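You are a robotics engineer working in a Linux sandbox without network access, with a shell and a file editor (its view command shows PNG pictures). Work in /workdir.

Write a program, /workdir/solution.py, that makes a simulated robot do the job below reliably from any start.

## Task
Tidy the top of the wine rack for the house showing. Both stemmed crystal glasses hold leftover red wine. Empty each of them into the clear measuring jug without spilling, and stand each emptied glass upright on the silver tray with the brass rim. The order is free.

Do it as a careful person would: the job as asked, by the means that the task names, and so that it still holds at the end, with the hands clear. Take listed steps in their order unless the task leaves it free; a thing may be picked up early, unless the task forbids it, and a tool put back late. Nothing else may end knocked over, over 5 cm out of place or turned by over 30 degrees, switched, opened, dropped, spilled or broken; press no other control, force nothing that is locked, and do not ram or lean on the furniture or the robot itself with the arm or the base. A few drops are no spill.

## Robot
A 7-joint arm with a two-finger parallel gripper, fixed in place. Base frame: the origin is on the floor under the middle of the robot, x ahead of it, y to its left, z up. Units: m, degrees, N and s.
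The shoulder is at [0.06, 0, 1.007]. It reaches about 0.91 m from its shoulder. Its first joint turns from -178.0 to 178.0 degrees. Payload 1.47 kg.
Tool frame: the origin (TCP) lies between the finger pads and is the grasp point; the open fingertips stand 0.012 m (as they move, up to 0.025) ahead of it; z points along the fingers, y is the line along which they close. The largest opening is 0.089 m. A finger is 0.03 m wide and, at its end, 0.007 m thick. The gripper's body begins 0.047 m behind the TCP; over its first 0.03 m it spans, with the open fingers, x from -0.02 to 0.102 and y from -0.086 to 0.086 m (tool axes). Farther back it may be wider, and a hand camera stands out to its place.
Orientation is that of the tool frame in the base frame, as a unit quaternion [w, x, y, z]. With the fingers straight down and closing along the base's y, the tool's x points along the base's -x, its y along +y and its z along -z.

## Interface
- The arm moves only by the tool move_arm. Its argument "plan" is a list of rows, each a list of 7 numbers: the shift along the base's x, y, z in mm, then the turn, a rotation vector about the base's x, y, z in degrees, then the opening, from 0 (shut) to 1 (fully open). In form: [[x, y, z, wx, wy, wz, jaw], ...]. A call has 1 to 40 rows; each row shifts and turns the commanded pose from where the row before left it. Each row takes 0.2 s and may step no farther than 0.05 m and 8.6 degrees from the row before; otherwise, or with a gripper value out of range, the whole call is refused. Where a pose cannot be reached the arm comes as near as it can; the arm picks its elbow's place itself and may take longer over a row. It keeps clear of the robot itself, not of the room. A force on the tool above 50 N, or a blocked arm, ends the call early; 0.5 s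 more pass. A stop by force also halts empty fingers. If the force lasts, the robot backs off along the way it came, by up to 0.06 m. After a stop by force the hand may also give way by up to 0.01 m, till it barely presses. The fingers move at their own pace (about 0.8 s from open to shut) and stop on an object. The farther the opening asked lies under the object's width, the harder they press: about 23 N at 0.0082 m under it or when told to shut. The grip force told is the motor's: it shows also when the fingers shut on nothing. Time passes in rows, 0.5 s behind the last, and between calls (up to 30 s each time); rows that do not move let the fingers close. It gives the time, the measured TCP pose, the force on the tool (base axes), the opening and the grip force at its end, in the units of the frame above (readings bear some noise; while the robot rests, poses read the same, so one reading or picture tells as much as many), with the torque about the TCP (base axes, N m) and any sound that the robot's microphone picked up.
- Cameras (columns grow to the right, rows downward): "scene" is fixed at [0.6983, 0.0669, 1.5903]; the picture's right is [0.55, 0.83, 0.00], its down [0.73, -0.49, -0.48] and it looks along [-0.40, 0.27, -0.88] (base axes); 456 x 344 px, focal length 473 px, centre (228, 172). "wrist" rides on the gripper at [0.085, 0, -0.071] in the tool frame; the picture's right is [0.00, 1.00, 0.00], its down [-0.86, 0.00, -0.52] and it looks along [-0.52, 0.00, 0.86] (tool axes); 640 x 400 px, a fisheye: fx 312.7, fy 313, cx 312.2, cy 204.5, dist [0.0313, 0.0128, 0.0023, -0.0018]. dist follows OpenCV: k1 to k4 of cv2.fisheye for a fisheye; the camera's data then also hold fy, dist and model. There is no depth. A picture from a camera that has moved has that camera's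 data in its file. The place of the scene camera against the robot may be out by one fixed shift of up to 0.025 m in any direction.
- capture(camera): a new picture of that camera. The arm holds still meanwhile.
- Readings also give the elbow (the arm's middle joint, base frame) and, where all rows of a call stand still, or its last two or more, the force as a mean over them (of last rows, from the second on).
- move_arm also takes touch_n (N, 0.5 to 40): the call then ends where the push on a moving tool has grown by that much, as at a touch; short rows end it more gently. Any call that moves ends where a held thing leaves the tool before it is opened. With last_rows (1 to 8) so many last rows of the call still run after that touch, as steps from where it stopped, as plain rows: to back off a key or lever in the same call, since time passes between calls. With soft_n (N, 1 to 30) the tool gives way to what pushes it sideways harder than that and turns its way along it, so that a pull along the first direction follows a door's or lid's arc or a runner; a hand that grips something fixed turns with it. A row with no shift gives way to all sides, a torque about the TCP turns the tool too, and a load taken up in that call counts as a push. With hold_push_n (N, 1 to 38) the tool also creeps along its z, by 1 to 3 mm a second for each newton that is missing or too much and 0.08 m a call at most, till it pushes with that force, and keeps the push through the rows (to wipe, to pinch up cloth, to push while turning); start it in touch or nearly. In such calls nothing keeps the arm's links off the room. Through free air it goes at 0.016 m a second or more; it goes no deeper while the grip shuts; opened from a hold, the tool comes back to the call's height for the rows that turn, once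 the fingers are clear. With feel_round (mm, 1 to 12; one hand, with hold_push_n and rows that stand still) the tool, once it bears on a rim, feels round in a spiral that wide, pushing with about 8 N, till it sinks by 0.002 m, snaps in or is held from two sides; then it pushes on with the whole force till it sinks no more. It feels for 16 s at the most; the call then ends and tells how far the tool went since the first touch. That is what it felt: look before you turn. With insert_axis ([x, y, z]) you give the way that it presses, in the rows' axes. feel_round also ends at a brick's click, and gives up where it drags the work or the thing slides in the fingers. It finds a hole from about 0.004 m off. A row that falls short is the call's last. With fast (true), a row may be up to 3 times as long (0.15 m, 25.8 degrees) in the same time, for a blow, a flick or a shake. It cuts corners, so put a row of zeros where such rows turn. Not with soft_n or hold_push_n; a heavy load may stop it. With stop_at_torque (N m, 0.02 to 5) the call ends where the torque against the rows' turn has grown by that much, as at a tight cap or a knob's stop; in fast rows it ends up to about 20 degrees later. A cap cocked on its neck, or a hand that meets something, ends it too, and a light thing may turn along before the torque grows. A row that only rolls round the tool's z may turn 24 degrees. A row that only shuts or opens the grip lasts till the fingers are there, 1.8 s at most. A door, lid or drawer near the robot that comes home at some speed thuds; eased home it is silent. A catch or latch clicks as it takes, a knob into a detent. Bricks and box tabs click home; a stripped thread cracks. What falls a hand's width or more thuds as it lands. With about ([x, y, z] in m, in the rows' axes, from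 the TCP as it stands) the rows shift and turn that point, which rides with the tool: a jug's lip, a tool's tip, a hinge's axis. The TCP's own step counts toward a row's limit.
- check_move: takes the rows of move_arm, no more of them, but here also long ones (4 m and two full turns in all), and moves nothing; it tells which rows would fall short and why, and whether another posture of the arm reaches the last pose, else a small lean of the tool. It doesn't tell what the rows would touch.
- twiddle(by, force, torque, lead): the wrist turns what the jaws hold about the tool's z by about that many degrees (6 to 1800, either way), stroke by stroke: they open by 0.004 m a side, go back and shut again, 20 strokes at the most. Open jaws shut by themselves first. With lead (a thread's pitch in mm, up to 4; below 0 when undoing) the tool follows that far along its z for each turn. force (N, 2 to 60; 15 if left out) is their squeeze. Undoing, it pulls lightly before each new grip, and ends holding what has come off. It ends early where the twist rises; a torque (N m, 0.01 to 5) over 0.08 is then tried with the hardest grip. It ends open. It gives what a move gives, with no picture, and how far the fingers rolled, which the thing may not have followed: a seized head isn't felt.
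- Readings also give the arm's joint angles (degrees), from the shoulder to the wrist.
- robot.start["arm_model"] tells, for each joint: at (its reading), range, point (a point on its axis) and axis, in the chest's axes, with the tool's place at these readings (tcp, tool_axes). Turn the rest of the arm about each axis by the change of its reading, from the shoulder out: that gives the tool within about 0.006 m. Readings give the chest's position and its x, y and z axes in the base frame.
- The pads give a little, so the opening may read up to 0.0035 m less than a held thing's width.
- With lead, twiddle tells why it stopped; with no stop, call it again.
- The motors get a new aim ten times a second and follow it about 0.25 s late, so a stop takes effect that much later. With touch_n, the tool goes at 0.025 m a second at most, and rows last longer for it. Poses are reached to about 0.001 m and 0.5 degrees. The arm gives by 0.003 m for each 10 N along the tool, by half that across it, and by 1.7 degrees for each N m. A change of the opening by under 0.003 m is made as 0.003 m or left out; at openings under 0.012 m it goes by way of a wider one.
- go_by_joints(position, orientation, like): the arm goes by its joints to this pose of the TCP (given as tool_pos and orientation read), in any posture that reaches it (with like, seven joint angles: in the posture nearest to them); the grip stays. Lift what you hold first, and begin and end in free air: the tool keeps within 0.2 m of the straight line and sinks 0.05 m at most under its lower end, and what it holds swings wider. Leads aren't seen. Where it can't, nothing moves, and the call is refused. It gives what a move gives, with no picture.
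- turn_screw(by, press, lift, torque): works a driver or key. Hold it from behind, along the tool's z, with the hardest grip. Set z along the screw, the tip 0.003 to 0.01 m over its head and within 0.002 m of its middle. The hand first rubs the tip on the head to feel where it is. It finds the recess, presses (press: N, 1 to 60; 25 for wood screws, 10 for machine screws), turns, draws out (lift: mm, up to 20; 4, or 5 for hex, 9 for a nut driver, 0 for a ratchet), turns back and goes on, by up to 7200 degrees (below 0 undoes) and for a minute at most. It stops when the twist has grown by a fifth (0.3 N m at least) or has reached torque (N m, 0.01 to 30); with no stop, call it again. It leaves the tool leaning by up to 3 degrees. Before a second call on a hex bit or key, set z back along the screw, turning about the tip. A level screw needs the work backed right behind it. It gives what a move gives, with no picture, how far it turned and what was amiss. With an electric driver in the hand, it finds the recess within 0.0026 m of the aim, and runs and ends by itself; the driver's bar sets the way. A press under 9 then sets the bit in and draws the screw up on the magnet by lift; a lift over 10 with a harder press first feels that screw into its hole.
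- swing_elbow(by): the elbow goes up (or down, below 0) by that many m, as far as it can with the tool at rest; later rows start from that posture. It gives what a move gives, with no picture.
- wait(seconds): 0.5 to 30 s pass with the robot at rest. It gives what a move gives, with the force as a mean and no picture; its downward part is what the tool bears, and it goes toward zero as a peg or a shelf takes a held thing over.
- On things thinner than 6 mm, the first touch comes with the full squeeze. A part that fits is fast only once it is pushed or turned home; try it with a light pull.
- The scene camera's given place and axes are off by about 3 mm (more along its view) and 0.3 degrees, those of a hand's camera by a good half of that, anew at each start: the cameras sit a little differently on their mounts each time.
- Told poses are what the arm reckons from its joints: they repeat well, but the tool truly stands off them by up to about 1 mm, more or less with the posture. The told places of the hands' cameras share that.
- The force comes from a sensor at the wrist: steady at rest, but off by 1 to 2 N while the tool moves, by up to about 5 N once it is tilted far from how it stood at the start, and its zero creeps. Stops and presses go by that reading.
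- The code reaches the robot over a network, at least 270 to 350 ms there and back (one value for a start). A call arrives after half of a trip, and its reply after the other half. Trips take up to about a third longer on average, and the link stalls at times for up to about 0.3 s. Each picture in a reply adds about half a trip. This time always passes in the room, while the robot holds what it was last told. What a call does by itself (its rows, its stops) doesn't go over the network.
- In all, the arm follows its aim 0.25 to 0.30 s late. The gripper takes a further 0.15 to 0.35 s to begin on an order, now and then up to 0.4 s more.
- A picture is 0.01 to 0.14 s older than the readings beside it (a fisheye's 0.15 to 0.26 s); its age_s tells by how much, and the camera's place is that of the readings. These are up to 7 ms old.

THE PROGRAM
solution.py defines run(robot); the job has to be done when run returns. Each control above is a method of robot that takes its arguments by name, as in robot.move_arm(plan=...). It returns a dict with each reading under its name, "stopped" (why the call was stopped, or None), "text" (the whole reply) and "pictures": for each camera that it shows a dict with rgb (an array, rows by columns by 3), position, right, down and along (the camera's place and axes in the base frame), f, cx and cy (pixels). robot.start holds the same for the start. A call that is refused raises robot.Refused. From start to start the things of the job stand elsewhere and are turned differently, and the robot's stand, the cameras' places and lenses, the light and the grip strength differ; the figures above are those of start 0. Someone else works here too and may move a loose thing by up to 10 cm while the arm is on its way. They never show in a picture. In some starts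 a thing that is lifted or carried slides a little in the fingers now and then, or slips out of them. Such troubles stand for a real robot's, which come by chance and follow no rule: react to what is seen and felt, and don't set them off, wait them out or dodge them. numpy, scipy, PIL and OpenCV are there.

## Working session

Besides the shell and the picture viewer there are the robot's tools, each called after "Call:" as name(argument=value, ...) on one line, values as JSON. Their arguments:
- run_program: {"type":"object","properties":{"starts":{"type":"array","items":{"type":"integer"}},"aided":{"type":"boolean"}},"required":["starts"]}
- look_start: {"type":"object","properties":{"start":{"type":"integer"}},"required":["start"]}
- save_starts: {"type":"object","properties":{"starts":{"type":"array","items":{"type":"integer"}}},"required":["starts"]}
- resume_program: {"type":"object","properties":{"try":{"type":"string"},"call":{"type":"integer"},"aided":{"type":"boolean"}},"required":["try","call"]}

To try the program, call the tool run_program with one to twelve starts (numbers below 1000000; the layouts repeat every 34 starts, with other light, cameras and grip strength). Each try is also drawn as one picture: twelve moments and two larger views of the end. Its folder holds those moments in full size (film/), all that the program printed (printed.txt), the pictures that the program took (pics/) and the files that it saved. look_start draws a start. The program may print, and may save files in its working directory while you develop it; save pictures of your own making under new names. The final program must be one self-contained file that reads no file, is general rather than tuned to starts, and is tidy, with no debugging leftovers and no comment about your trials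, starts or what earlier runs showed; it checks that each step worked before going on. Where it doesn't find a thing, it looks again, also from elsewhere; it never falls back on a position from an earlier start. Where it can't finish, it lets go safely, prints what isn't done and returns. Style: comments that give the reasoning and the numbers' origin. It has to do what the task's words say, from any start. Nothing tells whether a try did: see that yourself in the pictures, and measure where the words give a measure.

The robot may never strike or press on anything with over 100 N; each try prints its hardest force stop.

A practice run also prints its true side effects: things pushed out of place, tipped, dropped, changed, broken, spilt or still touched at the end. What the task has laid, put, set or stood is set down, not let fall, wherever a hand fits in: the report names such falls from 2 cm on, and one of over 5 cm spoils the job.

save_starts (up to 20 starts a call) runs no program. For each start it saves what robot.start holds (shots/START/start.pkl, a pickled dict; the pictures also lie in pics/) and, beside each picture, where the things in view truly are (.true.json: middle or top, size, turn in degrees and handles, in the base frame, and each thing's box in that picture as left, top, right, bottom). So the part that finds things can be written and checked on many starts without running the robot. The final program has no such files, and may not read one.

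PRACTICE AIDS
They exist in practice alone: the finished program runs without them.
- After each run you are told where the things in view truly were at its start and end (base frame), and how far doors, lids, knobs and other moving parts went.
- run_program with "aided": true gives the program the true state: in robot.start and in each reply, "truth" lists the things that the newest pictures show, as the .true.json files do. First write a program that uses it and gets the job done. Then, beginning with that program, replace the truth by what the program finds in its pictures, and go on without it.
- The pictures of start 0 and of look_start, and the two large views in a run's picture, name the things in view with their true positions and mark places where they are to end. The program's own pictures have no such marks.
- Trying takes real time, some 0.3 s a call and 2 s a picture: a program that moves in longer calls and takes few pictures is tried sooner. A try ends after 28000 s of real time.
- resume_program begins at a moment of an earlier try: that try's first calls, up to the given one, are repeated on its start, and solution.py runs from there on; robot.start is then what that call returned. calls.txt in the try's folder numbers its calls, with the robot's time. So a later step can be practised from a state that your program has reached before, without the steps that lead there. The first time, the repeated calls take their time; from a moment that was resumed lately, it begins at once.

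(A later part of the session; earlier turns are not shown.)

View /workdir/v/a.png

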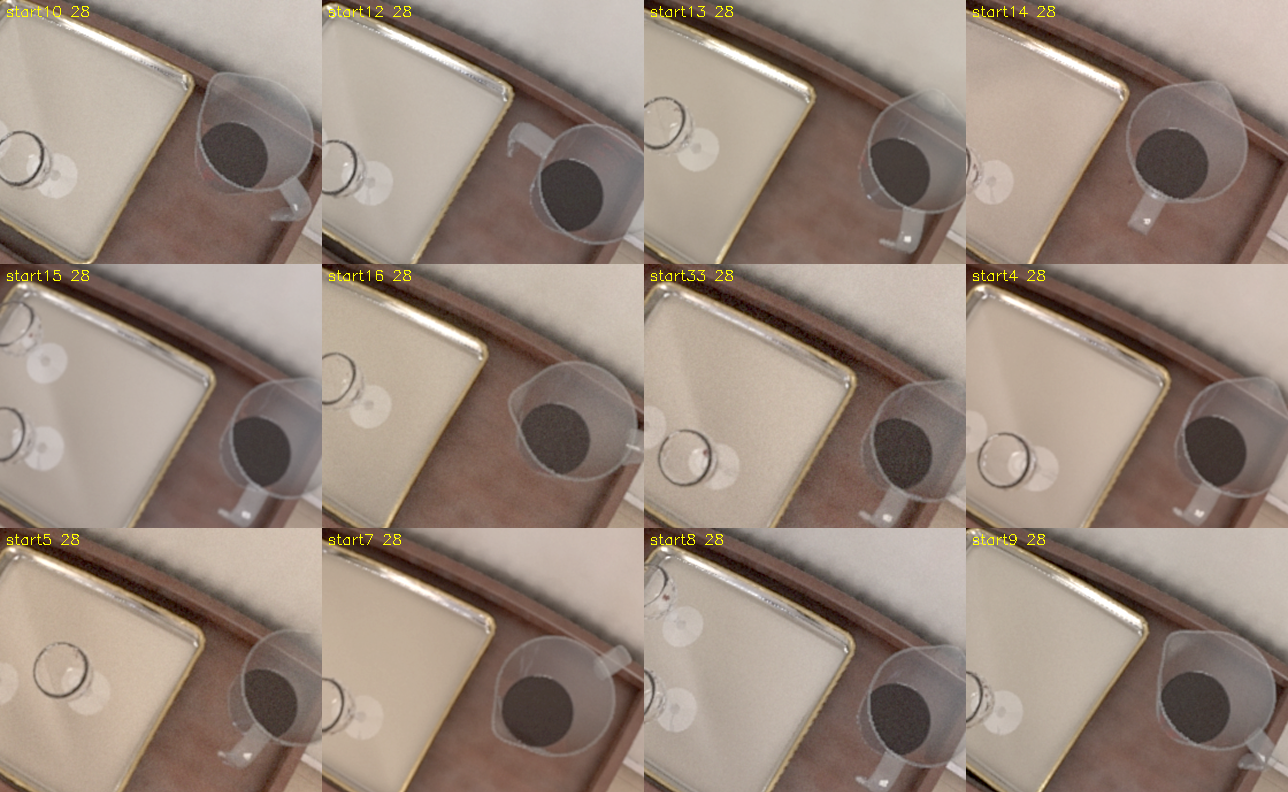

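```bash
cd /workdir && cat mk.sh && ./mk.sh a_ b_ c_ d_ e_ f_ && wc -l solution.py && sed -n 1,330p solution.py
```

```text
#!/bin/sh
cd /workdir; : > solution.py; first=1
for f in "$@"; do [ $first = 1 ] || printf '\n\n' >> solution.py; first=0; cat src/$f*.py >> solution.py; done
cp solution.py dev.py; python3 -c "import dev"
1013 solution.py
"""Empty both wine glasses into the measuring jug and stand them on the tray.

The job goes in rounds. A round looks over the rack with the hand camera, takes one glass by its
bowl, pours it out by rolling the hand over the jug and sets it down on the tray by touch. A step
that does not check out ends the round: the glass is put back, and the next round looks afresh.

Glasses and jug are clear and the cameras give no depth, so things are found by laying the
outlines of their known shapes over the edges in the pictures.

Units are metres and degrees, in the base frame unless said otherwise. A heading is an angle
about the vertical, from the base's x; a pitch is how far the fingers point below level.
"""
import cv2
import numpy as np
from scipy.spatial.transform import Rotation

UP = np.array([0.0, 0.0, 1.0])

# Shapes of the things, measured off calibrated pictures. Names in _Z are heights over the floor,
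# names in _H heights over the thing's own foot.
RACK_SIZE = (0.595, 0.362)  # over the rail that runs round the top; the wall is right behind it
TOP_Z, RAIL_Z, RAIL_WIDTH = 0.735, 0.766, 0.019
TRAY_SIZE = (0.336, 0.302)  # along the middle of the brass rim
TRAY_Z, TRAY_RIM_Z = 0.740, 0.7635
GLASS_H, RIM_R, BOWL_R, FOOT_R = 0.138, 0.028, 0.031, 0.0305
GLASS_PROFILE = [(0.0, FOOT_R), (0.043, 0.008), (0.071, 0.012), (0.083, 0.022), (0.097, 0.028),
                 (0.113, BOWL_R), (GLASS_H, RIM_R)]  # (height, radius)
JUG_H, JUG_R, JUG_BASE_R = 0.145, 0.060, 0.046
SPOUT_R, HANDLE_R, HANDLE_H = 0.073, 0.100, 0.133  # reach from the jug's axis; top of the handle

# The pads take the bowl at its widest, where it hangs from above its centre of mass. On the taper
# lower down, their squeeze would drive a sliding glass out upwards.
GRIP_H = 0.110
SET_BACK = 0.004  # the pads reach farther ahead of the TCP than behind it
FULL_OPENING = 0.089
OPENING = 0.082  # 10 mm of play on either side of the bowl
SQUEEZE = 0.050  # 8 mm or more under the bowl's width gives the full force, some 23 N


class Trouble(Exception):
    """A step did not work out."""


def level(heading):
    a = np.radians(heading)
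    return np.array([np.cos(a), np.sin(a), 0.0])


def at(point, z):
    return np.array([point[0], point[1], z])


def apart(points, point):
    """Distance as seen from above."""
    return np.linalg.norm(points[..., :2] - point[:2], axis=-1)


def turn(axis, degrees):
    return Rotation.from_rotvec(np.asarray(axis) * degrees, degrees=True).as_matrix()


def turn_between(start, stop):
    return Rotation.from_matrix(stop @ start.T).as_rotvec(degrees=True)


def tool_axes(heading, pitch):
    """The tool's axes as columns, with the fingers closing level and the camera on top."""
    p = np.radians(pitch)
    z = level(heading) * np.cos(p) - UP * np.sin(p)
    x = level(heading) * np.sin(p) + UP * np.cos(p)
    return np.column_stack([x, np.cross(z, x), z])


def ring(radius, n):
    a = np.linspace(0, 2 * np.pi, n, endpoint=False)
    return radius * np.column_stack([np.cos(a), np.sin(a), np.zeros(n)])


class Rect:
    """A level rectangle. Its axes run along it, to the robot's left, and back, from the robot."""

    def __init__(self, centre, heading, size):
        self.centre, self.size = at(centre, 0.0), size
        if level(heading - 90) @ self.centre < 0:
            heading += 180
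        self.heading = heading % 360
        self.along, self.back = level(heading), level(heading - 90)

    def point(self, along, back, z=0.0):
        return self.centre + along * self.along + back * self.back + z * UP

    def local(self, points):
        d = points - self.centre
        return d @ self.along, d @ self.back

    def margin(self, points):
        """How far inside the outline the points are; below zero outside."""
        a, b = self.local(points)
        return np.minimum(self.size[0] / 2 - np.abs(a), self.size[1] / 2 - np.abs(b))


class Glass:
    """A glass that stands on the rack or the tray."""

    def __init__(self, foot, full):
        self.foot, self.full = foot, full


class Hold:
    """How a glass sits in the hand: its rim's middle in tool axes, and the hand's pitch and roll
    at which it is upright. Its round bowl can turn either way between the pads."""

    def __init__(self, rim, pitch, roll=0.0):
        self.rim, self.pitch, self.roll = rim, pitch, roll
        self.axis = UP @ self.upright(0)
        self.foot = rim - GLASS_H * self.axis
        self.grip_h = -self.foot @ self.axis

    @classmethod
    def planned(cls, pitch):
        return cls(np.array([SET_BACK, 0, GLASS_H - GRIP_H]) @ tool_axes(0, pitch), pitch)

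    def upright(self, heading):
        return turn(level(heading), self.roll) @ tool_axes(heading, self.pitch)

    def surface(self):
        """Points on the glass, in tool axes."""
        points = np.vstack([ring(r, 12) + h * UP for h, r in GLASS_PROFILE])
        return points @ self.upright(0) + self.foot

    def pose(self, foot, heading):
        """The pose of the tool that has the glass upright with its foot at this point."""
        rot = self.upright(heading)
        return foot - rot @ self.foot, rot

    def lip(self, rot):
        """The rim's lowest point as an offset from the TCP, and the level way the wine leaves."""
        axis = rot @ self.axis
        way = at(axis, 0) / np.linalg.norm(axis[:2])
        down = axis[2] * way - (axis @ way) * UP
        return rot @ self.rim + RIM_R * down, way


# ---- Pictures ----------------------------------------------------------------------------------

class View:
    """A picture, prepared so that brightness, colour cast and grain matter little."""

    def __init__(self, picture):
        self.camera = picture
        self.eye = np.array(picture["position"], float)
        self.axes = np.array([picture["right"], picture["down"], picture["along"]], float)
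        rgb = picture["rgb"].astype(np.float32)
        # Logarithms of colour ratios ignore shading; taking off the median removes the cast.
        soft = np.log(cv2.GaussianBlur(rgb, (0, 0), 1.0) + 4)
        red = soft[..., 0] + soft[..., 2] - 2 * soft[..., 1]  # high on mahogany, low on brass
        yellow = soft[..., 1] - soft[..., 2]
        self.red, self.yellow = red - np.median(red), yellow - np.median(yellow)
        grey = cv2.GaussianBlur(rgb.mean(axis=2), (0, 0), 0.9)
        self.light = grey / np.median(grey)
        self.seen = np.ones(grey.shape, np.float32)
        # Edges of glass are faint, so only an edge's direction counts once it is over the grain.
        # Squaring that direction as a complex number makes both sides of a thin line agree.
        root = np.sqrt(self.light)
        slope = cv2.Sobel(root, -1, 1, 0) + 1j * cv2.Sobel(root, -1, 0, 1)
        unit = slope / np.hypot(np.abs(slope), 0.03 + 1.5 * np.median(np.abs(slope)))
        self.steps, self.lines = (
            cv2.GaussianBlur(np.dstack([f.real, f.imag]).astype(np.float32), (0, 0), 0.8)
            for f in (unit, unit ** 2))

    def project(self, points):
        c = self.camera
        x, y, z = np.moveaxis((points - self.eye) @ self.axes.T, -1, 0)
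        if c.get("model") == "fisheye":
            r = np.hypot(x, y) + 1e-9
            t = np.minimum(np.arctan2(r, z), 1.4)  # beyond the picture the polynomial folds back
            s = t * np.polyval([*c["dist"][::-1], 1.0], t * t) / r
        else:
            s = 1 / np.maximum(z, 1e-3)
        return c["cx"] + c["f"] * x * s, c["cy"] + c.get("fy", c["f"]) * y * s

    def hide(self, points):
        """Leave out what lies behind the hull of these points."""
        corners = np.column_stack(self.project(points)).astype(np.int32)
        cv2.fillConvexPoly(self.seen, cv2.convexHull(corners), 0)

    def sample(self, images, points):
        """The images' values at a two-dimensional array of points, and which points are seen."""
        u, v = (a.astype(np.float32) for a in self.project(points))
        seen = cv2.remap(self.seen, u, v, cv2.INTER_LINEAR) > 0.99
        return [cv2.remap(image, u, v, cv2.INTER_LINEAR, borderMode=cv2.BORDER_REPLICATE)
                for image in images], seen

    def trace(self, curves, signed):
        """How well edges follow each closed curve, from -1 to 1.

        Signed, it is positive where the inside is the lighter side; otherwise any line counts.
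        """
        u, v = self.project(curves)
        place = u + 1j * v
        inward = -1j * (np.roll(place, -1, axis=-1) - np.roll(place, 1, axis=-1))
        inward /= np.abs(inward) + 1e-9
        (field,), seen = self.sample([self.steps if signed else self.lines], curves)
        wanted = inward if signed else inward ** 2
        return ((field[..., 0] * wanted.real + field[..., 1] * wanted.imag) * seen).mean(axis=-1)


def outline(size, grow):
    """Points along the four sides of a rectangle, without its rounded corners."""
    a, b = size[0] / 2, size[1] / 2
    s, t = (np.arange(0.025 - half, half - 0.02, 0.006) for half in (a, b))
    return np.vstack([np.column_stack([s, np.full_like(s, k * (b + grow))]) for k in (1, -1)]
                     + [np.column_stack([np.full_like(t, k * (a + grow)), t]) for k in (1, -1)])


def fit_rect(view, size, z, bands, guess):
    """The level rectangle at height z that best fits bands of colour along its outline.

    A band is (colour, distance outside the outline, weight). The picture is redrawn as a map of
    that height, and the bands slide over the map at each heading: coarsely first, then finely.
    """
    def search(centre, half, step, headings):
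        cells = step * np.arange(-int(half / step), int(half / step) + 1)
        plane = np.dstack(np.meshgrid(centre[0] + cells, centre[1] + cells, z))
        images, seen = view.sample([view.red, view.yellow], plane)
        maps = {colour: np.clip(image, -0.25, 0.25) * seen  # no single glint may decide
                for colour, image in zip(("red", "yellow"), images)}
        n = int(np.hypot(*size) / 2 / step) + 8
        results = []
        for heading in headings:
            kernels = {band[0]: np.zeros((2 * n + 1, 2 * n + 1), np.float32) for band in bands}
            for colour, grow, weight in bands:
                points = outline(size, grow) @ turn(UP, heading)[:2, :2].T
                columns, rows = np.rint(points / step).astype(int).T + n
                np.add.at(kernels[colour], (rows, columns), weight / len(points))
            score = sum(cv2.filter2D(maps[colour], -1, kernel, borderType=cv2.BORDER_CONSTANT)
                        for colour, kernel in kernels.items())
            peak = np.unravel_index(np.argmax(score), score.shape)
            results.append((float(score[peak]), plane[peak], heading))
        return max(results, key=lambda result: result[0])

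    if guess is None:  # anywhere within the arm's reach
        _, centre, heading = search((0.3, 0.0), 1.0, 0.005, np.arange(0, 180, 3))
    else:
        headings = guess.heading + np.arange(-15, 16, 3)
        _, centre, heading = search(guess.centre, 0.45, 0.004, headings)
    score, centre, heading = search(centre, 0.4, 0.002, heading + np.arange(-2, 2.1, 0.5))
    return score, Rect(centre, heading, size)


def find_rack(view, guess):
    """The rail's outer edge: mahogany inside, wall or floor outside. A true fit scores 0.07 up."""
    bands = [("red", -0.009, 0.5), ("red", -0.003, 0.5), ("red", 0.003, -0.5), ("red", 0.009, -0.5)]
    return fit_rect(view, RACK_SIZE, RAIL_Z, bands, guess)


def find_tray(view, guess):
    """The brass rim: a yellow line with mahogany outside it. Seen whole, it scores 0.14 up."""
    bands = [("red", 0.008, 0.5), ("red", 0.0, -0.5),
             ("yellow", 0.0, 1.0), ("yellow", -0.01, -0.5), ("yellow", 0.01, -0.5)]
    return fit_rect(view, TRAY_SIZE, TRAY_RIM_Z, bands, guess)


# ---- Glasses and jug ---------------------------------------------------------------------------
# Heights and radii in this part are those of the edges as they show in pictures.

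def circles(centres, radius, axes=UP, n=32):
    first = np.cross(axes, [0.6, 0.8, 0.0])
    first /= np.linalg.norm(first, axis=-1, keepdims=True)
    second, points = np.cross(axes, first), ring(radius, n)
    return (centres[:, None] + points[:, :1] * first[..., None, :]
            + points[:, 1:2] * second[..., None, :])


def climb(score, start, spread, rounds):
    """The peak of a rough score near a first guess, by ever narrower clouds of samples."""
    chance, best, spread = np.random.default_rng(0), np.array(start, float), np.array(spread, float)
    for _ in range(rounds):
        cloud = np.vstack([best, best + spread * chance.standard_normal((300, len(best)))])
        scores = score(cloud)
        top = np.argsort(-scores)[:25]
        best, spread = cloud[top[0]], (spread + cloud[top].std(axis=0)) / 2
    return float(scores[top[0]]), best


def wine_share(view, feet, axes=UP):
    """How much of the bowl's middle is dark: wine has under 0.3 of the picture's median light."""
    (light,), seen = view.sample([view.light], circles(feet + 0.088 * axes, 0.008, axes, 8))
    return (np.clip((0.5 - light) / 0.2, 0, 1) * seen).mean(axis=1)


def glass_score(view, feet):
    """How well an upright glass fits at each place: about 0.9 full, 0.65 empty, 0.35 by chance.

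    The rim is multiplied with the parts under it, so that no single circle passes for a glass.
    """
    rim = view.trace(circles(feet + 0.137 * UP, 0.0262), False)
    foot = view.trace(circles(feet + 0.003 * UP, FOOT_R), True)
    wine = -view.trace(circles(feet + 0.105 * UP, 0.025), True)
    bottom = view.trace(circles(feet + 0.066 * UP, 0.019), True)  # pale in an empty glass
    full = wine_share(view, feet)
    rim, foot, wine, bottom = np.maximum([rim, foot, wine, bottom], 0)
    return np.sqrt(rim * (foot + wine * full + bottom * (1 - full) / 2))


def jug_score(view, feet):
    """The jug's pale rim and its base, which is light when empty and dark with wine in it."""
    rim = view.trace(circles(feet + 0.144 * UP, 0.0575, n=48), False)
    rim -= view.trace(circles(feet + 0.144 * UP, 0.055, n=48), True) / 2
    return rim + np.abs(view.trace(circles(feet + 0.013 * UP, 0.048, n=48), True))


def share_seen(view, feet, height, radius):
    return view.sample([], circles(feet + height * UP, radius, n=8))[1].mean(axis=1)


def pooled(views, score, height, radius):
    """A score's mean over the views that show a place. False fits do not agree between views."""
    def mean(feet):
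        seen = sum(share_seen(view, feet, height, radius) for view in views)
        return sum(score(view, feet) for view in views) / np.maximum(seen, 1)
    return mean


def standing_out(score, places, count, gap):
    """Those of the best places, this gap apart, that beat the next best by a quarter."""
    scores, peaks = score(places), []
    for _ in range(count + 1):
        peaks.append(climb(score, places[np.argmax(scores)], [0.002, 0.002, 0], rounds=2))
        scores[apart(places, peaks[-1][1]) < gap] = -1
```

```bash
cd /workdir && sed -n 330,690p solution.py
```

```text
        scores[apart(places, peaks[-1][1]) < gap] = -1
    return [foot for best, foot in peaks[:count] if best > 1.25 * peaks[count][0]]


def here_and_elsewhere(view, score, places, foot):
    """A thing's best score at its known place, and elsewhere as far as someone may move it."""
    places = places[apart(places, foot) < 0.11]
    scores, here = score(view, places), apart(places, foot) < 0.012  # twice the error in a place
    return scores[here].max(initial=0), scores[~here].max(initial=0)


def handle_headings(views, foot):
    """Every heading at which the jug's handle, with the spout across from it, fits about best."""
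    headings = np.arange(0, 360, 4)
    turns = np.array([turn(UP, heading).T for heading in headings])
    bar = [(r, -0.0105, 0.129) for r in np.linspace(0.064, 0.09, 8)]
    bar += [(r, 0.0105, 0.129) for r in np.linspace(0.09, 0.064, 8)]
    spout = [(0.75 * abs(s) - SPOUT_R, s, 0.144) for s in np.linspace(0.034, -0.034, 18)]
    scores = np.mean([view.trace(foot + np.array(bar) @ turns, True)
                      + view.trace(foot + np.array(spout) @ turns, False) for view in views], axis=0)
    return headings[scores > scores.max() - 0.15]


def wine_left(view, pos, rot, hold):
    """Whether an upright glass in the hand has wine in it, down to a small puddle.

    The bottom of a clean bowl is lighter than the picture's median; a puddle takes 40 % off.
    """
    axis = rot @ hold.axis
    bottom = pos + rot @ hold.foot + 0.074 * axis
    rings = np.vstack([circles(bottom[None], radius, axis, 12) for radius in (0.002, 0.005)])
    (light,), _ = view.sample([view.light], rings)
    return np.median(light) < 0.8


def fit_hold(view, pos, rot, guess):
    """How the glass sits between the fingers, good to about 2 mm and 3 degrees.

    Also gives how well that fits: a true fit scores 1.3 or more.
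    """
    frame = guess.upright(0) @ rot.T  # its rows: ahead, aside and up, as the guess has the glass
    full = wine_share(view, (pos + rot @ guess.foot)[None], frame[2])[0] > 0.5

    def pose(x):  # x: the rim's shift ahead, aside and up, then the lean ahead and aside
        axes = frame[2] + x[:, 3:] @ frame[:2]
        axes /= np.linalg.norm(axes, axis=1, keepdims=True)
        return pos + rot @ guess.rim + x[:, :3] @ frame, axes

    def score(x, n=48):
        rims, axes = pose(x)
        edge = circles(rims - 0.001 * axes, 0.0247, axes, n)  # from close by, the rim's inner edge
        total = view.trace(edge, True) + view.trace(edge, False)
        if full:  # the edge of the wine is a circle too, but it is dark all the way round inside
            (light,), _ = view.sample([view.light], circles(rims, 0.022, axes, n))
            total -= 1.5 * np.maximum((light < 0.33).mean(axis=1) - 0.5, 0)
        else:  # the bottom of an empty bowl shows as a pale disc
            total += view.trace(circles(rims - 0.072 * axes, 0.020, axes, n), True)
        # In doubt it has not turned, and nothing pulls it upwards.
        return total - 0.3 * np.linalg.norm(x[:, 3:], axis=1) - 50 * np.maximum(x[:, 2] - 0.004, 0)

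    def best(*ranges):
        grid = np.stack(np.meshgrid(*ranges), axis=-1).reshape(-1, 5)
        return climb(score, grid[np.argmax(score(grid, 20))], [1e-3, 1e-3, 2e-3, 0.02, 0.02], 6)

    # First the rim, which can sink by 40 mm before it leaves the pads; then the lean. The rim has
    # several edges, which pass for it at other depths, so each 8 mm of depth gets its own try.
    shifts, leans, fits = np.arange(-0.015, 0.0151, 0.001), np.arange(-0.44, 0.45, 0.02), []
    for depths in np.arange(-0.042, 0.005, 0.002).reshape(-1, 4):
        _, x = best(shifts, shifts[8:-8], depths, 0.0, 0.0)
        fits.append(best(*x[:3], leans, leans[12:-12]))
    quality, x = max(fits, key=lambda fit: fit[0])
    rim, (ahead, aside) = rot.T @ (pose(x[None])[0][0] - pos), np.degrees(np.arctan(x[3:]))
    return quality, Hold(rim, guess.pitch - ahead, guess.roll + aside)


# ---- The arm -----------------------------------------------------------------------------------
# A pose is a pair: the TCP's place and the tool's axes.

def line(start, stop, speed):
    """Poses 0.2 s apart that ease in and out, so that the wine does not slosh."""
    shift, w = stop[0] - start[0], turn_between(start[1], stop[1])
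    # Half a cosine peaks at pi/2 times its mean pace; a row may turn by 8.6 degrees.
    n = int(max(np.linalg.norm(shift) / (0.2 * speed), np.linalg.norm(w) / 8) * np.pi / 2) + 2
    shares = (1 - np.cos(np.pi * np.arange(1, n + 1) / n)) / 2
    return [(start[0] + share * shift, turn(w, share) @ start[1]) for share in shares]


class Arm:
    def __init__(self, robot):
        self.robot, self.opening = robot, FULL_OPENING
        self.note(robot.start)
        model, chest = robot.start["arm_model"], np.array(robot.start["chest position"])
        self.zero = np.array(model["at"], float)
        self.points = np.array(model["point"]) + chest
        self.axes = np.array(model["axis"]) / np.linalg.norm(model["axis"], axis=1, keepdims=True)
        self.home = np.array(model["tcp"]) + chest, np.array(model["tool_axes"]).T

    def note(self, reply):
        self.pos = np.array(reply["tool_pos"], float)
        self.rot = Rotation.from_quat(np.roll(reply["orientation"], -1)).as_matrix()
        self.width, self.force = reply["width"], reply["grasp_force"]
        return reply

    def azimuth(self, point):
        x, y = point[:2] - self.points[0, :2]
        return np.degrees(np.arctan2(y, x))

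    def forward(self, joints):
        """The tool's pose at these joint angles, and each joint's point and axis."""
        turns = Rotation.from_rotvec(self.axes * (joints - self.zero)[:, None], degrees=True)
        rot, shift, points, axes = np.eye(3), np.zeros(3), [], []
        for point, axis, r in zip(self.points, self.axes, turns.as_matrix()):
            points.append(rot @ point + shift)
            axes.append(rot @ axis)
            shift = shift + rot @ (point - r @ point)
            rot = rot @ r
        return rot @ self.home[0] + shift, rot @ self.home[1], np.array(points), np.array(axes)

    def posture(self, pos, rot):
        """Joint angles for a pose, with the elbow up and so clear of the rack; None if too far."""
        joints = np.array([self.azimuth(pos) - 15, 15, 0, 110, 55, 65, -110.0])
        free = [0, 1, 3, 4, 5, 6]  # the third joint would swing the elbow out
        for _ in range(25):
            p, r, points, axes = self.forward(joints)
            error = np.r_[pos - p, np.radians(turn_between(r, rot))]
            if np.linalg.norm(error) < 1e-3:
                return joints
            jac = np.vstack([np.cross(axes, p - points).T, axes.T])[:, free]
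            step = np.degrees(np.linalg.solve(jac.T @ jac + 1e-4 * np.eye(6), jac.T @ error))
            joints[free] += step * min(1, 20 / np.abs(step).max())
        return None

    def strain(self, *poses):
        """0 while elbow and wrist are well inside their ranges, up to 1 near their ends."""
        easy = {3: (65, 135, 30), 5: (45, 105, 30), 6: (-145, 145, 25)}  # low, high, slack
        worst = 0
        for pose in poses:
            joints = self.posture(*pose)
            if joints is None:
                return np.inf
            for i, (low, high, slack) in easy.items():
                worst = max(worst, (low - joints[i]) / slack, (joints[i] - high) / slack)
        return worst if worst < 1 else np.inf

    def rows(self, poses):
        jaw = self.opening / FULL_OPENING
        return [[*((stop[0] - start[0]) * 1000).tolist(), *turn_between(start[1], stop[1]).tolist(), jaw]
                for start, stop in zip([(self.pos, self.rot)] + poses, poses)]

    def reaches(self, poses):
        return "fall short" not in self.robot.check_move(plan=self.rows(poses))["text"]

    def follow(self, poses, **options):
        """Run through poses, one a row. Tells why that ended early, or gives None."""
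        for first in range(0, len(poses), 40):
            part = poses[first:first + 40]
            reply = self.note(self.robot.move_arm(plan=self.rows(part), **options))
            if reply["stopped"]:
                return reply["stopped"]
            miss = np.linalg.norm(self.pos - part[-1][0])
            if miss > 0.006:  # well over what the arm gives under a glass
                return f"the hand ended {miss * 1000:.0f} mm short"
        return None

    def go(self, *stops, speed=0.12, **options):
        starts = [(self.pos, self.rot), *stops]
        why = self.follow([p for leg in zip(starts, stops) for p in line(*leg, speed)], **options)
        if why:
            raise Trouble(f"a move was cut short: {why}")

    def jump(self, pos, rot):
        """Go through free air to a pose, and into the posture that the plans reckon with."""
        joints = self.posture(pos, rot)
        if joints is None:
            raise Trouble("a viewpoint is out of reach")
        quat = np.roll(Rotation.from_matrix(rot).as_quat(), 1)
        try:
            self.note(self.robot.go_by_joints(position=pos.tolist(), orientation=quat.tolist(),
                                              like=joints.tolist()))
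        except self.robot.Refused:
            self.go((pos, rot))

    def grip(self, opening):
        self.opening = opening
        self.note(self.robot.move_arm(plan=[[0, 0, 0, 0, 0, 0, opening / FULL_OPENING]] * 3))


# ---- Plans -------------------------------------------------------------------------------------

CARRY_Z = TRAY_Z + JUG_H + 0.02  # a carried glass passes over the jug, the tallest thing here
TRAVEL_Z = CARRY_Z + GRIP_H
# The glass's tilt in a pour, row by row. The wine is some 30 mm under the rim and first runs at
# about 45 degrees. From there the pace is brisk and even, since a trickle would cling to the glass
# and run down the stem. The bowl narrows to its rim by 7 degrees, so it drains only past level.
TILTS = np.r_[25, 26, 28, 30, 33, 36:117:4]
# The lip points nearly along the line of the pads. Tipped forward instead, the glass would hang
# its weight about that line and pivot.
LIP_ANGLE = 75
POUR_GAP = 0.018  # three times the error in the jug's place


def hand_balls(opening):
    """Balls (x, y, z, radius) in tool axes that cover fingers, palm, camera and wrist."""
    half, balls = opening / 2, []
    for side in (1, -1):
        balls += [(x, side * (half + 0.005), z, 0.007)
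                  for x in (-0.009, 0.009) for z in (0.012, -0.002, -0.016)]
        balls += [(0, side * (half + 0.014), -0.030, 0.018), (0, side * (half + 0.022), -0.048, 0.020),
                  (0, side * (half + 0.022), -0.068, 0.021), (0, side * 0.015, -0.068, 0.022),
                  (0, side * 0.045, -0.090, 0.028), (0, side * 0.020, -0.100, 0.042),
                  (0, side * 0.020, -0.130, 0.042)]
    balls += [(0.085, 0, -0.073, 0.027), (0.075, 0, -0.100, 0.020)]
    balls += [(0, 0, z, 0.052) for z in (-0.17, -0.21, -0.25)]
    return np.array(balls)


def hand_outlines(opening):
    """Corners, in tool axes, of the convex parts of the hand that its camera sees."""
    half, parts = opening / 2, [[(x, y, -0.062) for x in (-0.03, 0.03) for y in np.linspace(-0.09, 0.09, 7)]]
    pad = ((-0.002, 0.019), (0.013, 0.019), (-0.002, -0.03), (0.013, -0.03))
    knuckle = ((-0.002, -0.02), (0.018, -0.025), (0.046, -0.06), (-0.01, -0.06))
    for side in (1, -1):
        parts += [[(x, side * (half + out), z) for x in (-0.017, 0.017) for out, z in corners]
                  for corners in (pad, knuckle)]
    return [np.array(part) for part in parts]


def laden_balls(hold):
    glass = np.pad(hold.surface(), ((0, 0), (0, 1)), constant_values=0.001)
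    return np.vstack([hand_balls(2 * BOWL_R), glass])


def column(pos, rot):
    """Poses on the way straight up from this one, till the fingers are over the rims."""
    return [(pos + height * UP, rot) for height in (0, 0.02, 0.04, 0.06, 0.09)]


class World:
    """What stands where. A glass in the hand is not in it."""

    def __init__(self, rack, tray):
        self.rack, self.tray = rack, tray
        self.jug, self.handles, self.glasses = None, [], []

    def places(self, radius):
        """A 3 mm grid of all places where a foot of this radius fits inside the rail."""
        a, b = (np.arange(-half, half, 0.003) for half in np.array(RACK_SIZE) / 2 - radius - 0.008)
        places = self.rack.point(*(m.reshape(-1, 1) for m in np.meshgrid(a, b)))
        places[:, 2] = np.where(self.tray.margin(places) > 0, TRAY_Z, TOP_Z)
        return places

    def glass_places(self, others):
        places = self.places(FOOT_R)
        free = apart(places, self.jug) > JUG_R + RIM_R - 0.008
        for glass in others:
            free &= apart(places, glass.foot) > 2 * RIM_R
        return places[free]

    def find_things(self, views):
        """Take the jug and the glasses from these views, as far as they stand out clearly."""
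        self.jug, self.glasses = None, []
        jugs = standing_out(pooled(views, jug_score, JUG_H, JUG_R), self.places(JUG_BASE_R), 1, 0.02)
        if jugs:
            self.jug, self.handles = jugs[0], handle_headings(views, jugs[0])
            score = pooled(views, glass_score, GLASS_H, RIM_R)
            wine = pooled(views, wine_share, 0.088, 0.008)
            self.glasses = [Glass(foot, wine(foot[None])[0] > 0.5)
                            for foot in standing_out(score, self.glass_places([]), 2, 2 * RIM_R)]

    def jug_in_place(self, view):
        """Whether this view bears out the jug's place. Part hidden, it still scores over 0.55."""
        here, elsewhere = here_and_elsewhere(view, jug_score, self.places(JUG_BASE_R), self.jug)
        return here > max(0.45, elsewhere - 0.1)

    def changed(self, view):
        """Whether this view shows the jug or a glass away from its known place."""
        things = [(self.jug, jug_score, JUG_H, JUG_R, self.places(JUG_BASE_R))]
        for glass in self.glasses:
            places = self.glass_places([other for other in self.glasses if other is not glass])
            things.append((glass.foot, glass_score, GLASS_H, RIM_R, places))
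        for foot, score, height, radius, places in things:
            if min(share_seen(view, foot[None], h, radius)[0] for h in (0, height)) > 0.6:
                here, elsewhere = here_and_elsewhere(view, score, places, foot)
                if elsewhere > here + 0.15:
                    return True
        return False

    def posts(self, without):
        """Upright cylinders (x, y, radius, top) that cover the things."""
        posts = [(*g.foot[:2], BOWL_R, g.foot[2] + GLASS_H) for g in self.glasses if g is not without]
        posts.append((*self.jug[:2], JUG_R + 0.002, self.jug[2] + JUG_H))
        for heading in self.handles:
            parts = ((0.070, 0.013, HANDLE_H), (HANDLE_R - 0.011, 0.013, HANDLE_H),
                     (0.025 - SPOUT_R, 0.025, JUG_H))
            posts += [(*(self.jug + out * level(heading))[:2], radius, self.jug[2] + height)
                      for out, radius, height in parts]
        return np.array(posts)

    def clearance(self, balls, poses, without=None):
        """The smallest gap between the balls, at all of these poses, and the things or the wall."""
        centres = np.vstack([balls[:, :3] @ rot.T + pos for pos, rot in poses])
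        posts = self.posts(without)
        out = np.linalg.norm(centres[:, None, :2] - posts[:, :2], axis=2) - posts[:, 2]
        over = centres[:, 2:] - posts[:, 3]
        gaps = np.hypot(np.maximum(out, 0), np.maximum(over, 0)) + np.minimum(np.maximum(out, over), 0)
        wall = RACK_SIZE[1] / 2 - self.rack.local(centres)[1]
        return float((np.minimum(gaps.min(axis=1), wall) - np.tile(balls[:, 3], len(poses))).min())


def cheapest_first(options):
    return [option[1:] for option in sorted(options, key=lambda o: o[0]) if np.isfinite(option[0])]


def awkwardness(arm, pos, rot, heading):
    """The hand works sideways, some 70 degrees left of the arm's own line: pointing straight out,
    the wrist would meet the robot's body. Strain counts at the pose and at carrying height."""
    return 2 * arm.strain((pos, rot), (at(pos, TRAVEL_Z), rot)) + abs(heading - arm.azimuth(pos) - 70) / 300


def plan_grasps(arm, world, glasses):
    """Ways (glass, heading, pitch) to come down on a glass with open fingers.

    A low pitch is best: the pads then lie across the bowl, and a roll of the wrist pours.
    """
    options = []
    for glass in glasses:
        for pitch in (25, 35, 45):
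            for heading in arm.azimuth(glass.foot) + np.arange(15, 125, 5):
                pos, rot = Hold.planned(pitch).pose(glass.foot, heading)
                gap = world.clearance(hand_balls(OPENING), column(pos, rot), without=glass)
                if gap > 0.004:
                    cost = max(0, 0.018 - gap) / 0.005 + ((pitch - 25) / 12) ** 2
                    options.append((cost + awkwardness(arm, pos, rot, heading), glass, heading, pitch))
    return cheapest_first(options)


def plan_ease(world, hold, pos, rot):
    """A small level shift that brings the glass's foot out from under the rail or the tray's rim.

    Both overhang, and a foot that stands close to them would catch on the way up.
    """
    balls, options = laden_balls(hold), []
    for shift in [np.zeros(3), *ring(0.005, 16), *ring(0.010, 16), *ring(0.015, 16)]:
        foot = pos + shift + rot @ hold.foot
        gap = min(world.rack.margin(foot) - RAIL_WIDTH - FOOT_R,
                  abs(world.tray.margin(foot)) - 0.004 - FOOT_R,
                  world.clearance(balls, column(pos + shift, rot)))
        options.append((0.1 * np.linalg.norm(shift) - min(gap, 0.009), shift))
    return cheapest_first(options)[0][0]


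def pour_path(world, hold, heading):
    """The poses of a pour, and the height over the jug's rim that the wine falls from.

    The lip stays just short of the jug's middle, as low as the things round it allow. The first
    pose stands back at carrying height, where the camera sees the jug past the glass.
    """
    upright, balls = hold.upright(heading), laden_balls(hold)
    poses, lifts = [], []
    for tilt in TILTS:
        rot = turn(level(heading - LIP_ANGLE + 90), tilt) @ upright
```

```bash
cd /workdir && sed -n 690,1013p solution.py
```

```text
        rot = turn(level(heading - LIP_ANGLE + 90), tilt) @ upright
        offset, way = hold.lip(rot)
        pos = world.jug + JUG_H * UP - np.interp(tilt, (25, 36), (0.055, 0.012)) * way - offset
        lift = 0.025 if poses else CARRY_Z - (pos + balls[:, :3] @ rot.T)[:, 2].min()
        while world.clearance(balls, [(pos + lift * UP, rot)]) < POUR_GAP:
            lift += 0.003
            if lift > 0.19:  # higher than the whole glass: the wall is in the way
                return [], np.inf
        poses.append((pos, rot))
        lifts.append(lift)
    # The height changes by 16 mm a row at most, so that the way back can take two rows in one.
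    rows = np.arange(len(TILTS))
    lifts = (np.array(lifts) - 0.016 * np.abs(rows[:, None] - rows)).max(axis=1)
    return [(pos + lift * UP, rot) for (pos, rot), lift in zip(poses, lifts)], lifts[TILTS > 42].max()


def plan_pours(arm, world, hold):
    """Ways (heading, poses) to pour, by a short fall of the wine and an easy posture."""
    options = []
    for offset in np.arange(30, 111, 10):
        heading = arm.azimuth(world.jug) + offset
        poses, fall = pour_path(world, hold, heading)
        options.append((fall / 0.04 + arm.strain(*poses[::5]) + abs(offset - 70) / 300, heading, poses))
    return cheapest_first(options)


def room_to_stand(world, hold, foot, heading):
    poses = column(*hold.pose(foot, heading))
    return min(world.clearance(balls, poses) for balls in (laden_balls(hold), hand_balls(OPENING)))


def plan_places(arm, world, hold):
    """Ways (foot, heading) to stand the glass on the tray, clear of the rest and far from the jug.

    The spots keep the foot some 6 cm from the rim.
    """
    options = []
    for along in (-0.06, 0.0, 0.06):
        for back in (-0.055, 0.0, 0.055):
            foot = world.tray.point(along, back, TRAY_Z)
            for heading in arm.azimuth(foot) + np.arange(25, 86, 15):
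                gap = room_to_stand(world, hold, foot, heading)
                if gap > 0.008:
                    cost = max(0, 0.04 - gap) / 0.01 - 2 * apart(foot, world.jug)
                    cost += awkwardness(arm, *hold.pose(foot, heading), heading) / 2
                    options.append((cost, foot, heading))
    return cheapest_first(options)


# ---- The job -----------------------------------------------------------------------------------

ROUNDS = 14  # one for each glass and one to check the result; the rest are for second attempts
# Places of the hand camera (along and back from the rack's middle, height), with the hand's heading
# against the rack's and its pitch; the camera looks 31 degrees lower. Each sees the top from a side
# that the one before did not, and two usually do.
VIEWPOINTS = [(-0.10, -0.12, 1.22, -80, 60), (-0.25, -0.06, 1.14, -55, 60),
              (-0.16, -0.12, 1.22, -75, 52), (-0.24, -0.20, 1.22, -60, 40),
              (-0.14, -0.03, 1.22, -60, 60)]
CAMERA = np.array([0.085, 0, -0.071])  # in tool axes


class Carried:
    """The glass in the hand: where it came from, and how it sat when the fingers took it."""

    def __init__(self, origin, planned, seen):
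        self.origin, self.planned, self.seen = origin, planned, seen
        self.hold, self.full = planned, True

    def update(self, seen):
        """Only the change since the first picture counts, which cancels the camera's own error.

        Changes within the noise of the fit are left out.
        """
        first, planned = self.seen, self.planned
        shift = (seen.rim - first.rim) * (1, 0, 1)  # the pads keep it in their middle
        pitch, roll = (a if abs(a) > 3 else 0 for a in (seen.pitch - first.pitch, seen.roll - first.roll))
        self.hold = Hold(planned.rim + shift * (np.linalg.norm(shift) > 0.003), planned.pitch + pitch, roll)

    def firm(self):
        """Whether the grip is still good for a pour, with room left for a slide during it.

        The pads cover the bowl's widest part from 8 mm under the planned height to 25 mm over it.
        """
        return (-0.005 < self.hold.grip_h - GRIP_H < 0.010
                and abs(self.hold.pitch - self.planned.pitch) < 9)


class Job:
    def __init__(self, robot):
        self.robot, self.arm = robot, Arm(robot)
        self.world = self.carried = None

    def picture(self, camera="wrist"):
        return View(self.robot.capture(camera=camera)["pictures"][camera])

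    def past_hand(self, view):
        """The same view without the hand and what it holds."""
        arm = self.arm
        held = [self.carried.hold.surface()] if self.carried else []
        for points in hand_outlines(arm.width) + held:
            view.hide(points @ arm.rot.T + arm.pos)
        return view

    def find_furniture(self):
        """Find tray and rack; where the first pictures do not show them, turn the hand and look."""
        pos, rot = self.arm.pos, self.arm.rot
        views = [View(picture) for picture in self.robot.start["pictures"].values()]
        for swing in (0, 40, 80, -40):
            if swing:
                self.arm.go((pos, turn(UP, swing) @ rot))
                views = [self.picture(), self.picture("scene")]
            score, tray = max((find_tray(view, None) for view in views), key=lambda fit: fit[0])
            if score > 0.11:
                _, rack = max((find_rack(view, tray) for view in views), key=lambda fit: fit[0])
                if rack.margin(tray.centre) > 0.1:  # the tray lies on the rack
                    return World(rack, tray)
        raise Trouble("the tray and the rack were not found")

    def survey(self):
        """Look down on the rack from one viewpoint after another till two in a row agree."""
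        self.world = world = self.world or self.find_furniture()
        views = []
        for along, back, z, heading, pitch in VIEWPOINTS:
            rot = tool_axes(world.rack.heading + heading, pitch)
            self.arm.jump(world.rack.point(along, back, z) - rot @ CAMERA, rot)
            view = self.past_hand(self.picture())
            if not views:
                self.follow_tray(view)
                score, rack = find_rack(view, world.rack)
                world.rack = rack if score > 0.09 else world.rack
            views.append(view)
            if len(views) > 1:
                world.find_things(views[-2:])
                if len(world.glasses) == 2:
                    return
        if world.jug is None:
            raise Trouble("the jug was not found")

    def follow_tray(self, view, least=0.14):
        score, tray = find_tray(view, self.world.tray)
        if score > least:
            self.world.tray = tray

    def left_to_do(self):
        return [g for g in self.world.glasses if g.full or self.world.tray.margin(g.foot) < 0]

    def take(self):
        """Take the glass that is easiest to get at, and lift it to carrying height."""
        arm, world = self.arm, self.world
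        for glass, heading, pitch in plan_grasps(arm, world, self.left_to_do()):
            hold = Hold.planned(pitch)
            pos, rot = hold.pose(glass.foot, heading)
            hover = pos + 0.085 * UP - 0.03 * level(heading)  # the fingertips just over the rims
            way_in = [(at(hover, TRAVEL_Z), rot), (hover, rot)]
            if arm.reaches(way_in + [(pos, rot), (at(pos, TRAVEL_Z), rot)]):
                break
        else:
            raise Trouble("there is no room to take a glass")
        arm.opening = OPENING
        arm.go(*way_in)

        view = self.past_hand(self.picture())
        score, foot = climb(lambda feet: glass_score(view, feet), glass.foot, [0.003, 0.003, 0], rounds=3)
        if score < 0.45 or apart(foot, glass.foot) > 0.010 or world.changed(view):
            raise Trouble("things no longer stand where they were seen")
        pos, rot = hold.pose(foot, heading)
        arm.go((pos + 0.075 * UP, rot), speed=0.08)
        arm.go((pos, rot), speed=0.04, touch_n=5)  # the force reads up to 2 N off while moving

        quality, seen = fit_hold(self.picture(), arm.pos, arm.rot, hold)
        if quality < 1.0 or np.linalg.norm(seen.rim - hold.rim) > 0.010:
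            raise Trouble("the glass is not between the fingers")
        arm.grip(SQUEEZE)
        if not -0.006 < arm.width - 2 * BOWL_R < 0.001:  # the pads give by up to 3.5 mm
            arm.grip(OPENING)
            raise Trouble("the fingers did not close on the bowl")
        world.glasses.remove(glass)
        shift = plan_ease(world, hold, pos, rot)
        self.carried = Carried((foot + shift, heading), hold, seen)
        try:
            arm.go((pos + 0.004 * UP, rot), (pos + shift + 0.005 * UP, rot),
                   (pos + shift + 0.04 * UP, rot), speed=0.03, touch_n=8)  # to just over the rail
            self.check_grip()
        except Trouble:
            # Straight back down: a glass that hangs by its rim must not be lifted any farther.
            if self.holding():
                self.touch_down(0.05)
            self.let_go()
            raise
        self.rise()

    def holding(self):
        """Whether the fingers still stand off the opening asked of them."""
        return self.arm.width > SQUEEZE + 0.002

    def look_at_glass(self):
        """Bring the hold up to date. Gives the view, and whether it showed the glass clearly."""
        arm, carried = self.arm, self.carried
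        if not self.holding():
            self.carried = None
            raise Trouble("the glass is no longer in the hand")
        view = self.picture()
        quality, seen = fit_hold(view, arm.pos, arm.rot, carried.seen)
        if quality > 1.0:
            carried.update(seen)
        return view, quality > 1.0

    def check_grip(self):
        view, clear = self.look_at_glass()
        if not (clear and self.carried.firm()):
            raise Trouble("the glass has slid in the fingers")
        return view

    def rise(self):
        """Straight up till the hand and its glass are over everything on the rack."""
        arm = self.arm
        z = CARRY_Z - (arm.rot @ self.carried.hold.foot)[2] if self.carried else TRAVEL_Z
        if arm.pos[2] < z - 0.005:
            arm.go((at(arm.pos, z), arm.rot), speed=0.1)

    def pour(self):
        """Tip the glass out over the jug and right it again."""
        arm, world, carried = self.arm, self.world, self.carried
        for heading, poses in plan_pours(arm, world, carried.hold):
            rot = carried.hold.upright(heading)
            upright = at(poses[0][0], CARRY_Z - (rot @ carried.hold.foot)[2]), rot
            if arm.reaches([upright] + poses[::4]):
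                break
        else:
            raise Trouble("there is no room to pour")
        arm.go(upright, poses[0])
        try:
            if not world.jug_in_place(self.past_hand(self.check_grip())):
                raise Trouble("the jug no longer stands where it was seen")
            poses = pour_path(world, carried.hold, heading)[0] or poses
            # In one call, as a pause would let the wine trickle; then a second or two to drain.
            why = arm.follow(line((arm.pos, arm.rot), poses[0], 0.1) + poses[1:] + poses[-1:] * 4)
            if why:
                raise Trouble(f"the pour was broken off: {why}")
        finally:
            # Back the way it came, so that last drops fall into the jug.
            reached = np.argmin([np.linalg.norm(turn_between(arm.rot, r)) for _, r in poses])
            arm.follow(poses[reached::-2] + line(poses[0], upright, 0.1))

    def empty(self):
        """Pour till the bowl looks clean."""
        arm, view = self.arm, self.check_grip()
        for _ in range(3):
            if not wine_left(view, arm.pos, arm.rot, self.carried.hold):
                break
            self.pour()
            view, _ = self.look_at_glass()
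        self.carried.full = False
        self.follow_tray(self.past_hand(view), least=0.09)  # the hand hides part of the rim

    def set_down(self):
        """Stand the glass by touch: on the tray, or back where it stood if it is not yet empty."""
        arm, world, hold, origin = self.arm, self.world, self.carried.hold, self.carried.origin
        places, blocked = plan_places(arm, world, hold), []
        if room_to_stand(world, hold, *origin) > -0.003:
            places.insert(0 if self.carried.full else len(places), origin)
        for foot, heading in places:
            pos, rot = hold.pose(foot, heading)
            way = [(pos + 0.05 * UP, rot)]  # the foot 2 cm over the rail
            if apart(pos, arm.pos) > 0.03 or arm.pos[2] > pos[2] + 0.08:
                over = at(pos, pos[2] + CARRY_Z - foot[2])
                way = [(at(arm.pos, max(arm.pos[2], over[2])), arm.rot), (over, rot)] + way
            if any(apart(foot, spot) < 0.05 for spot in blocked) or not arm.reaches(way + [(pos, rot)]):
                continue
            arm.go(*way)
            self.look_at_glass()  # it may have slid or pivoted on the way
            pos, rot = self.carried.hold.pose(foot, heading)
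            arm.go((pos + 0.035 * UP, rot), speed=0.06)
            self.touch_down(0.06)
            if arm.pos[2] - pos[2] < 0.015:  # the tray's rim would stop it 23 mm high
                return self.let_go()
            blocked.append(foot)
        raise Trouble("there is no room to set the glass down")

    def touch_down(self, depth):
        """Down by 2 mm a row till the foot bears. The stop comes 0.3 s late, which adds some 10 N."""
        arm = self.arm
        down = [(arm.pos - drop * UP, arm.rot) for drop in np.arange(0.002, depth, 0.002)]
        if not arm.follow(down, touch_n=3):
            raise Trouble("the glass did not touch down")

    def let_go(self):
        for _ in range(3):  # the fingers may be slow to begin
            if self.arm.width < OPENING - 0.004:
                self.arm.grip(OPENING)
        self.carried = None

    def clear_hand(self):
        """Set down a glass that is still held, and rise with open fingers."""
        if self.carried:
            self.look_at_glass()
            self.set_down()
        self.let_go()
        self.rise()


def run(robot):
    job, undone = Job(robot), "the rack could not be made out"
    for _ in range(ROUNDS):
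        try:
            job.clear_hand()
            job.survey()
            left, missing = len(job.left_to_do()), 2 - len(job.world.glasses)
            undone = f"glasses still to do: {left}; glasses not found upright: {missing}"
            if not left and not missing:
                print("Both glasses are empty and stand on the tray.")
                return
            if not left:
                break
            job.take()
            job.empty()
            job.set_down()
        except (Trouble, robot.Refused) as trouble:
            print(f"Starting the step afresh: {trouble}")
    try:
        job.clear_hand()
    except (Trouble, robot.Refused) as trouble:
        print(f"The hand could not be cleared: {trouble}")
    print(f"Not done. At the last look: {undone}.")
```

```bash
cd /workdir && for f in src/[a-f]_*.py; do awk -v f=$f 'length>100{print f":"NR": "length": "$0}' $f; done; python3 -m pyflakes solution.py 2>&1 | head; grep -n -i -E "trial|start [0-9]|earlier|debug|practice|truth" solution.py
```

```text
src/c_find.py:86: 101:                       + view.trace(foot + np.array(spout) @ turns, False) for view in views], axis=0)
src/d_arm.py:72: 105:         return [[*((stop[0] - start[0]) * 1000).tolist(), *turn_between(start[1], stop[1]).tolist(), jaw]
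src/e_plan.py:21: 103:         balls += [(0, side * (half + 0.014), -0.030, 0.018), (0, side * (half + 0.022), -0.048, 0.020),
src/e_plan.py:32: 109:     half, parts = opening / 2, [[(x, y, -0.062) for x in (-0.03, 0.03) for y in np.linspace(-0.09, 0.09, 7)]]
src/e_plan.py:75: 101:         jugs = standing_out(pooled(views, jug_score, JUG_H, JUG_R), self.places(JUG_BASE_R), 1, 0.02)
src/e_plan.py:103: 102:         posts = [(*g.foot[:2], BOWL_R, g.foot[2] + GLASS_H) for g in self.glasses if g is not without]
src/e_plan.py:118: 103:         gaps = np.hypot(np.maximum(out, 0), np.maximum(over, 0)) + np.minimum(np.maximum(out, over), 0)
src/e_plan.py:130: 108:     return 2 * arm.strain((pos, rot), (at(pos, TRAVEL_Z), rot)) + abs(heading - arm.azimuth(pos) - 70) / 300
src/e_plan.py:146: 103:                     options.append((cost + awkwardness(arm, pos, rot, heading), glass, heading, pitch))
src/e_plan.py:187: 102:     return [(pos + lift * UP, rot) for (pos, rot), lift in zip(poses, lifts)], lifts[TILTS > 42].max()
src/e_plan.py:196: 104:         options.append((fall / 0.04 + arm.strain(*poses[::5]) + abs(offset - 70) / 300, heading, poses))
src/f_job.py:27: 106:         pitch, roll = (a if abs(a) > 3 else 0 for a in (seen.pitch - first.pitch, seen.roll - first.roll))
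src/f_job.py:28: 108:         self.hold = Hold(planned.rim + shift * (np.linalg.norm(shift) > 0.003), planned.pitch + pitch, roll)
src/f_job.py:114: 106:         score, foot = climb(lambda feet: glass_score(view, feet), glass.foot, [0.003, 0.003, 0], rounds=3)
src/f_job.py:219: 104:             if any(apart(foot, spot) < 0.05 for spot in blocked) or not arm.reaches(way + [(pos, rot)]):
src/f_job.py:232: 102:         """Down by 2 mm a row till the foot bears. The stop comes 0.3 s late, which adds some 10 N."""
python3.13: No module named pyflakes
```

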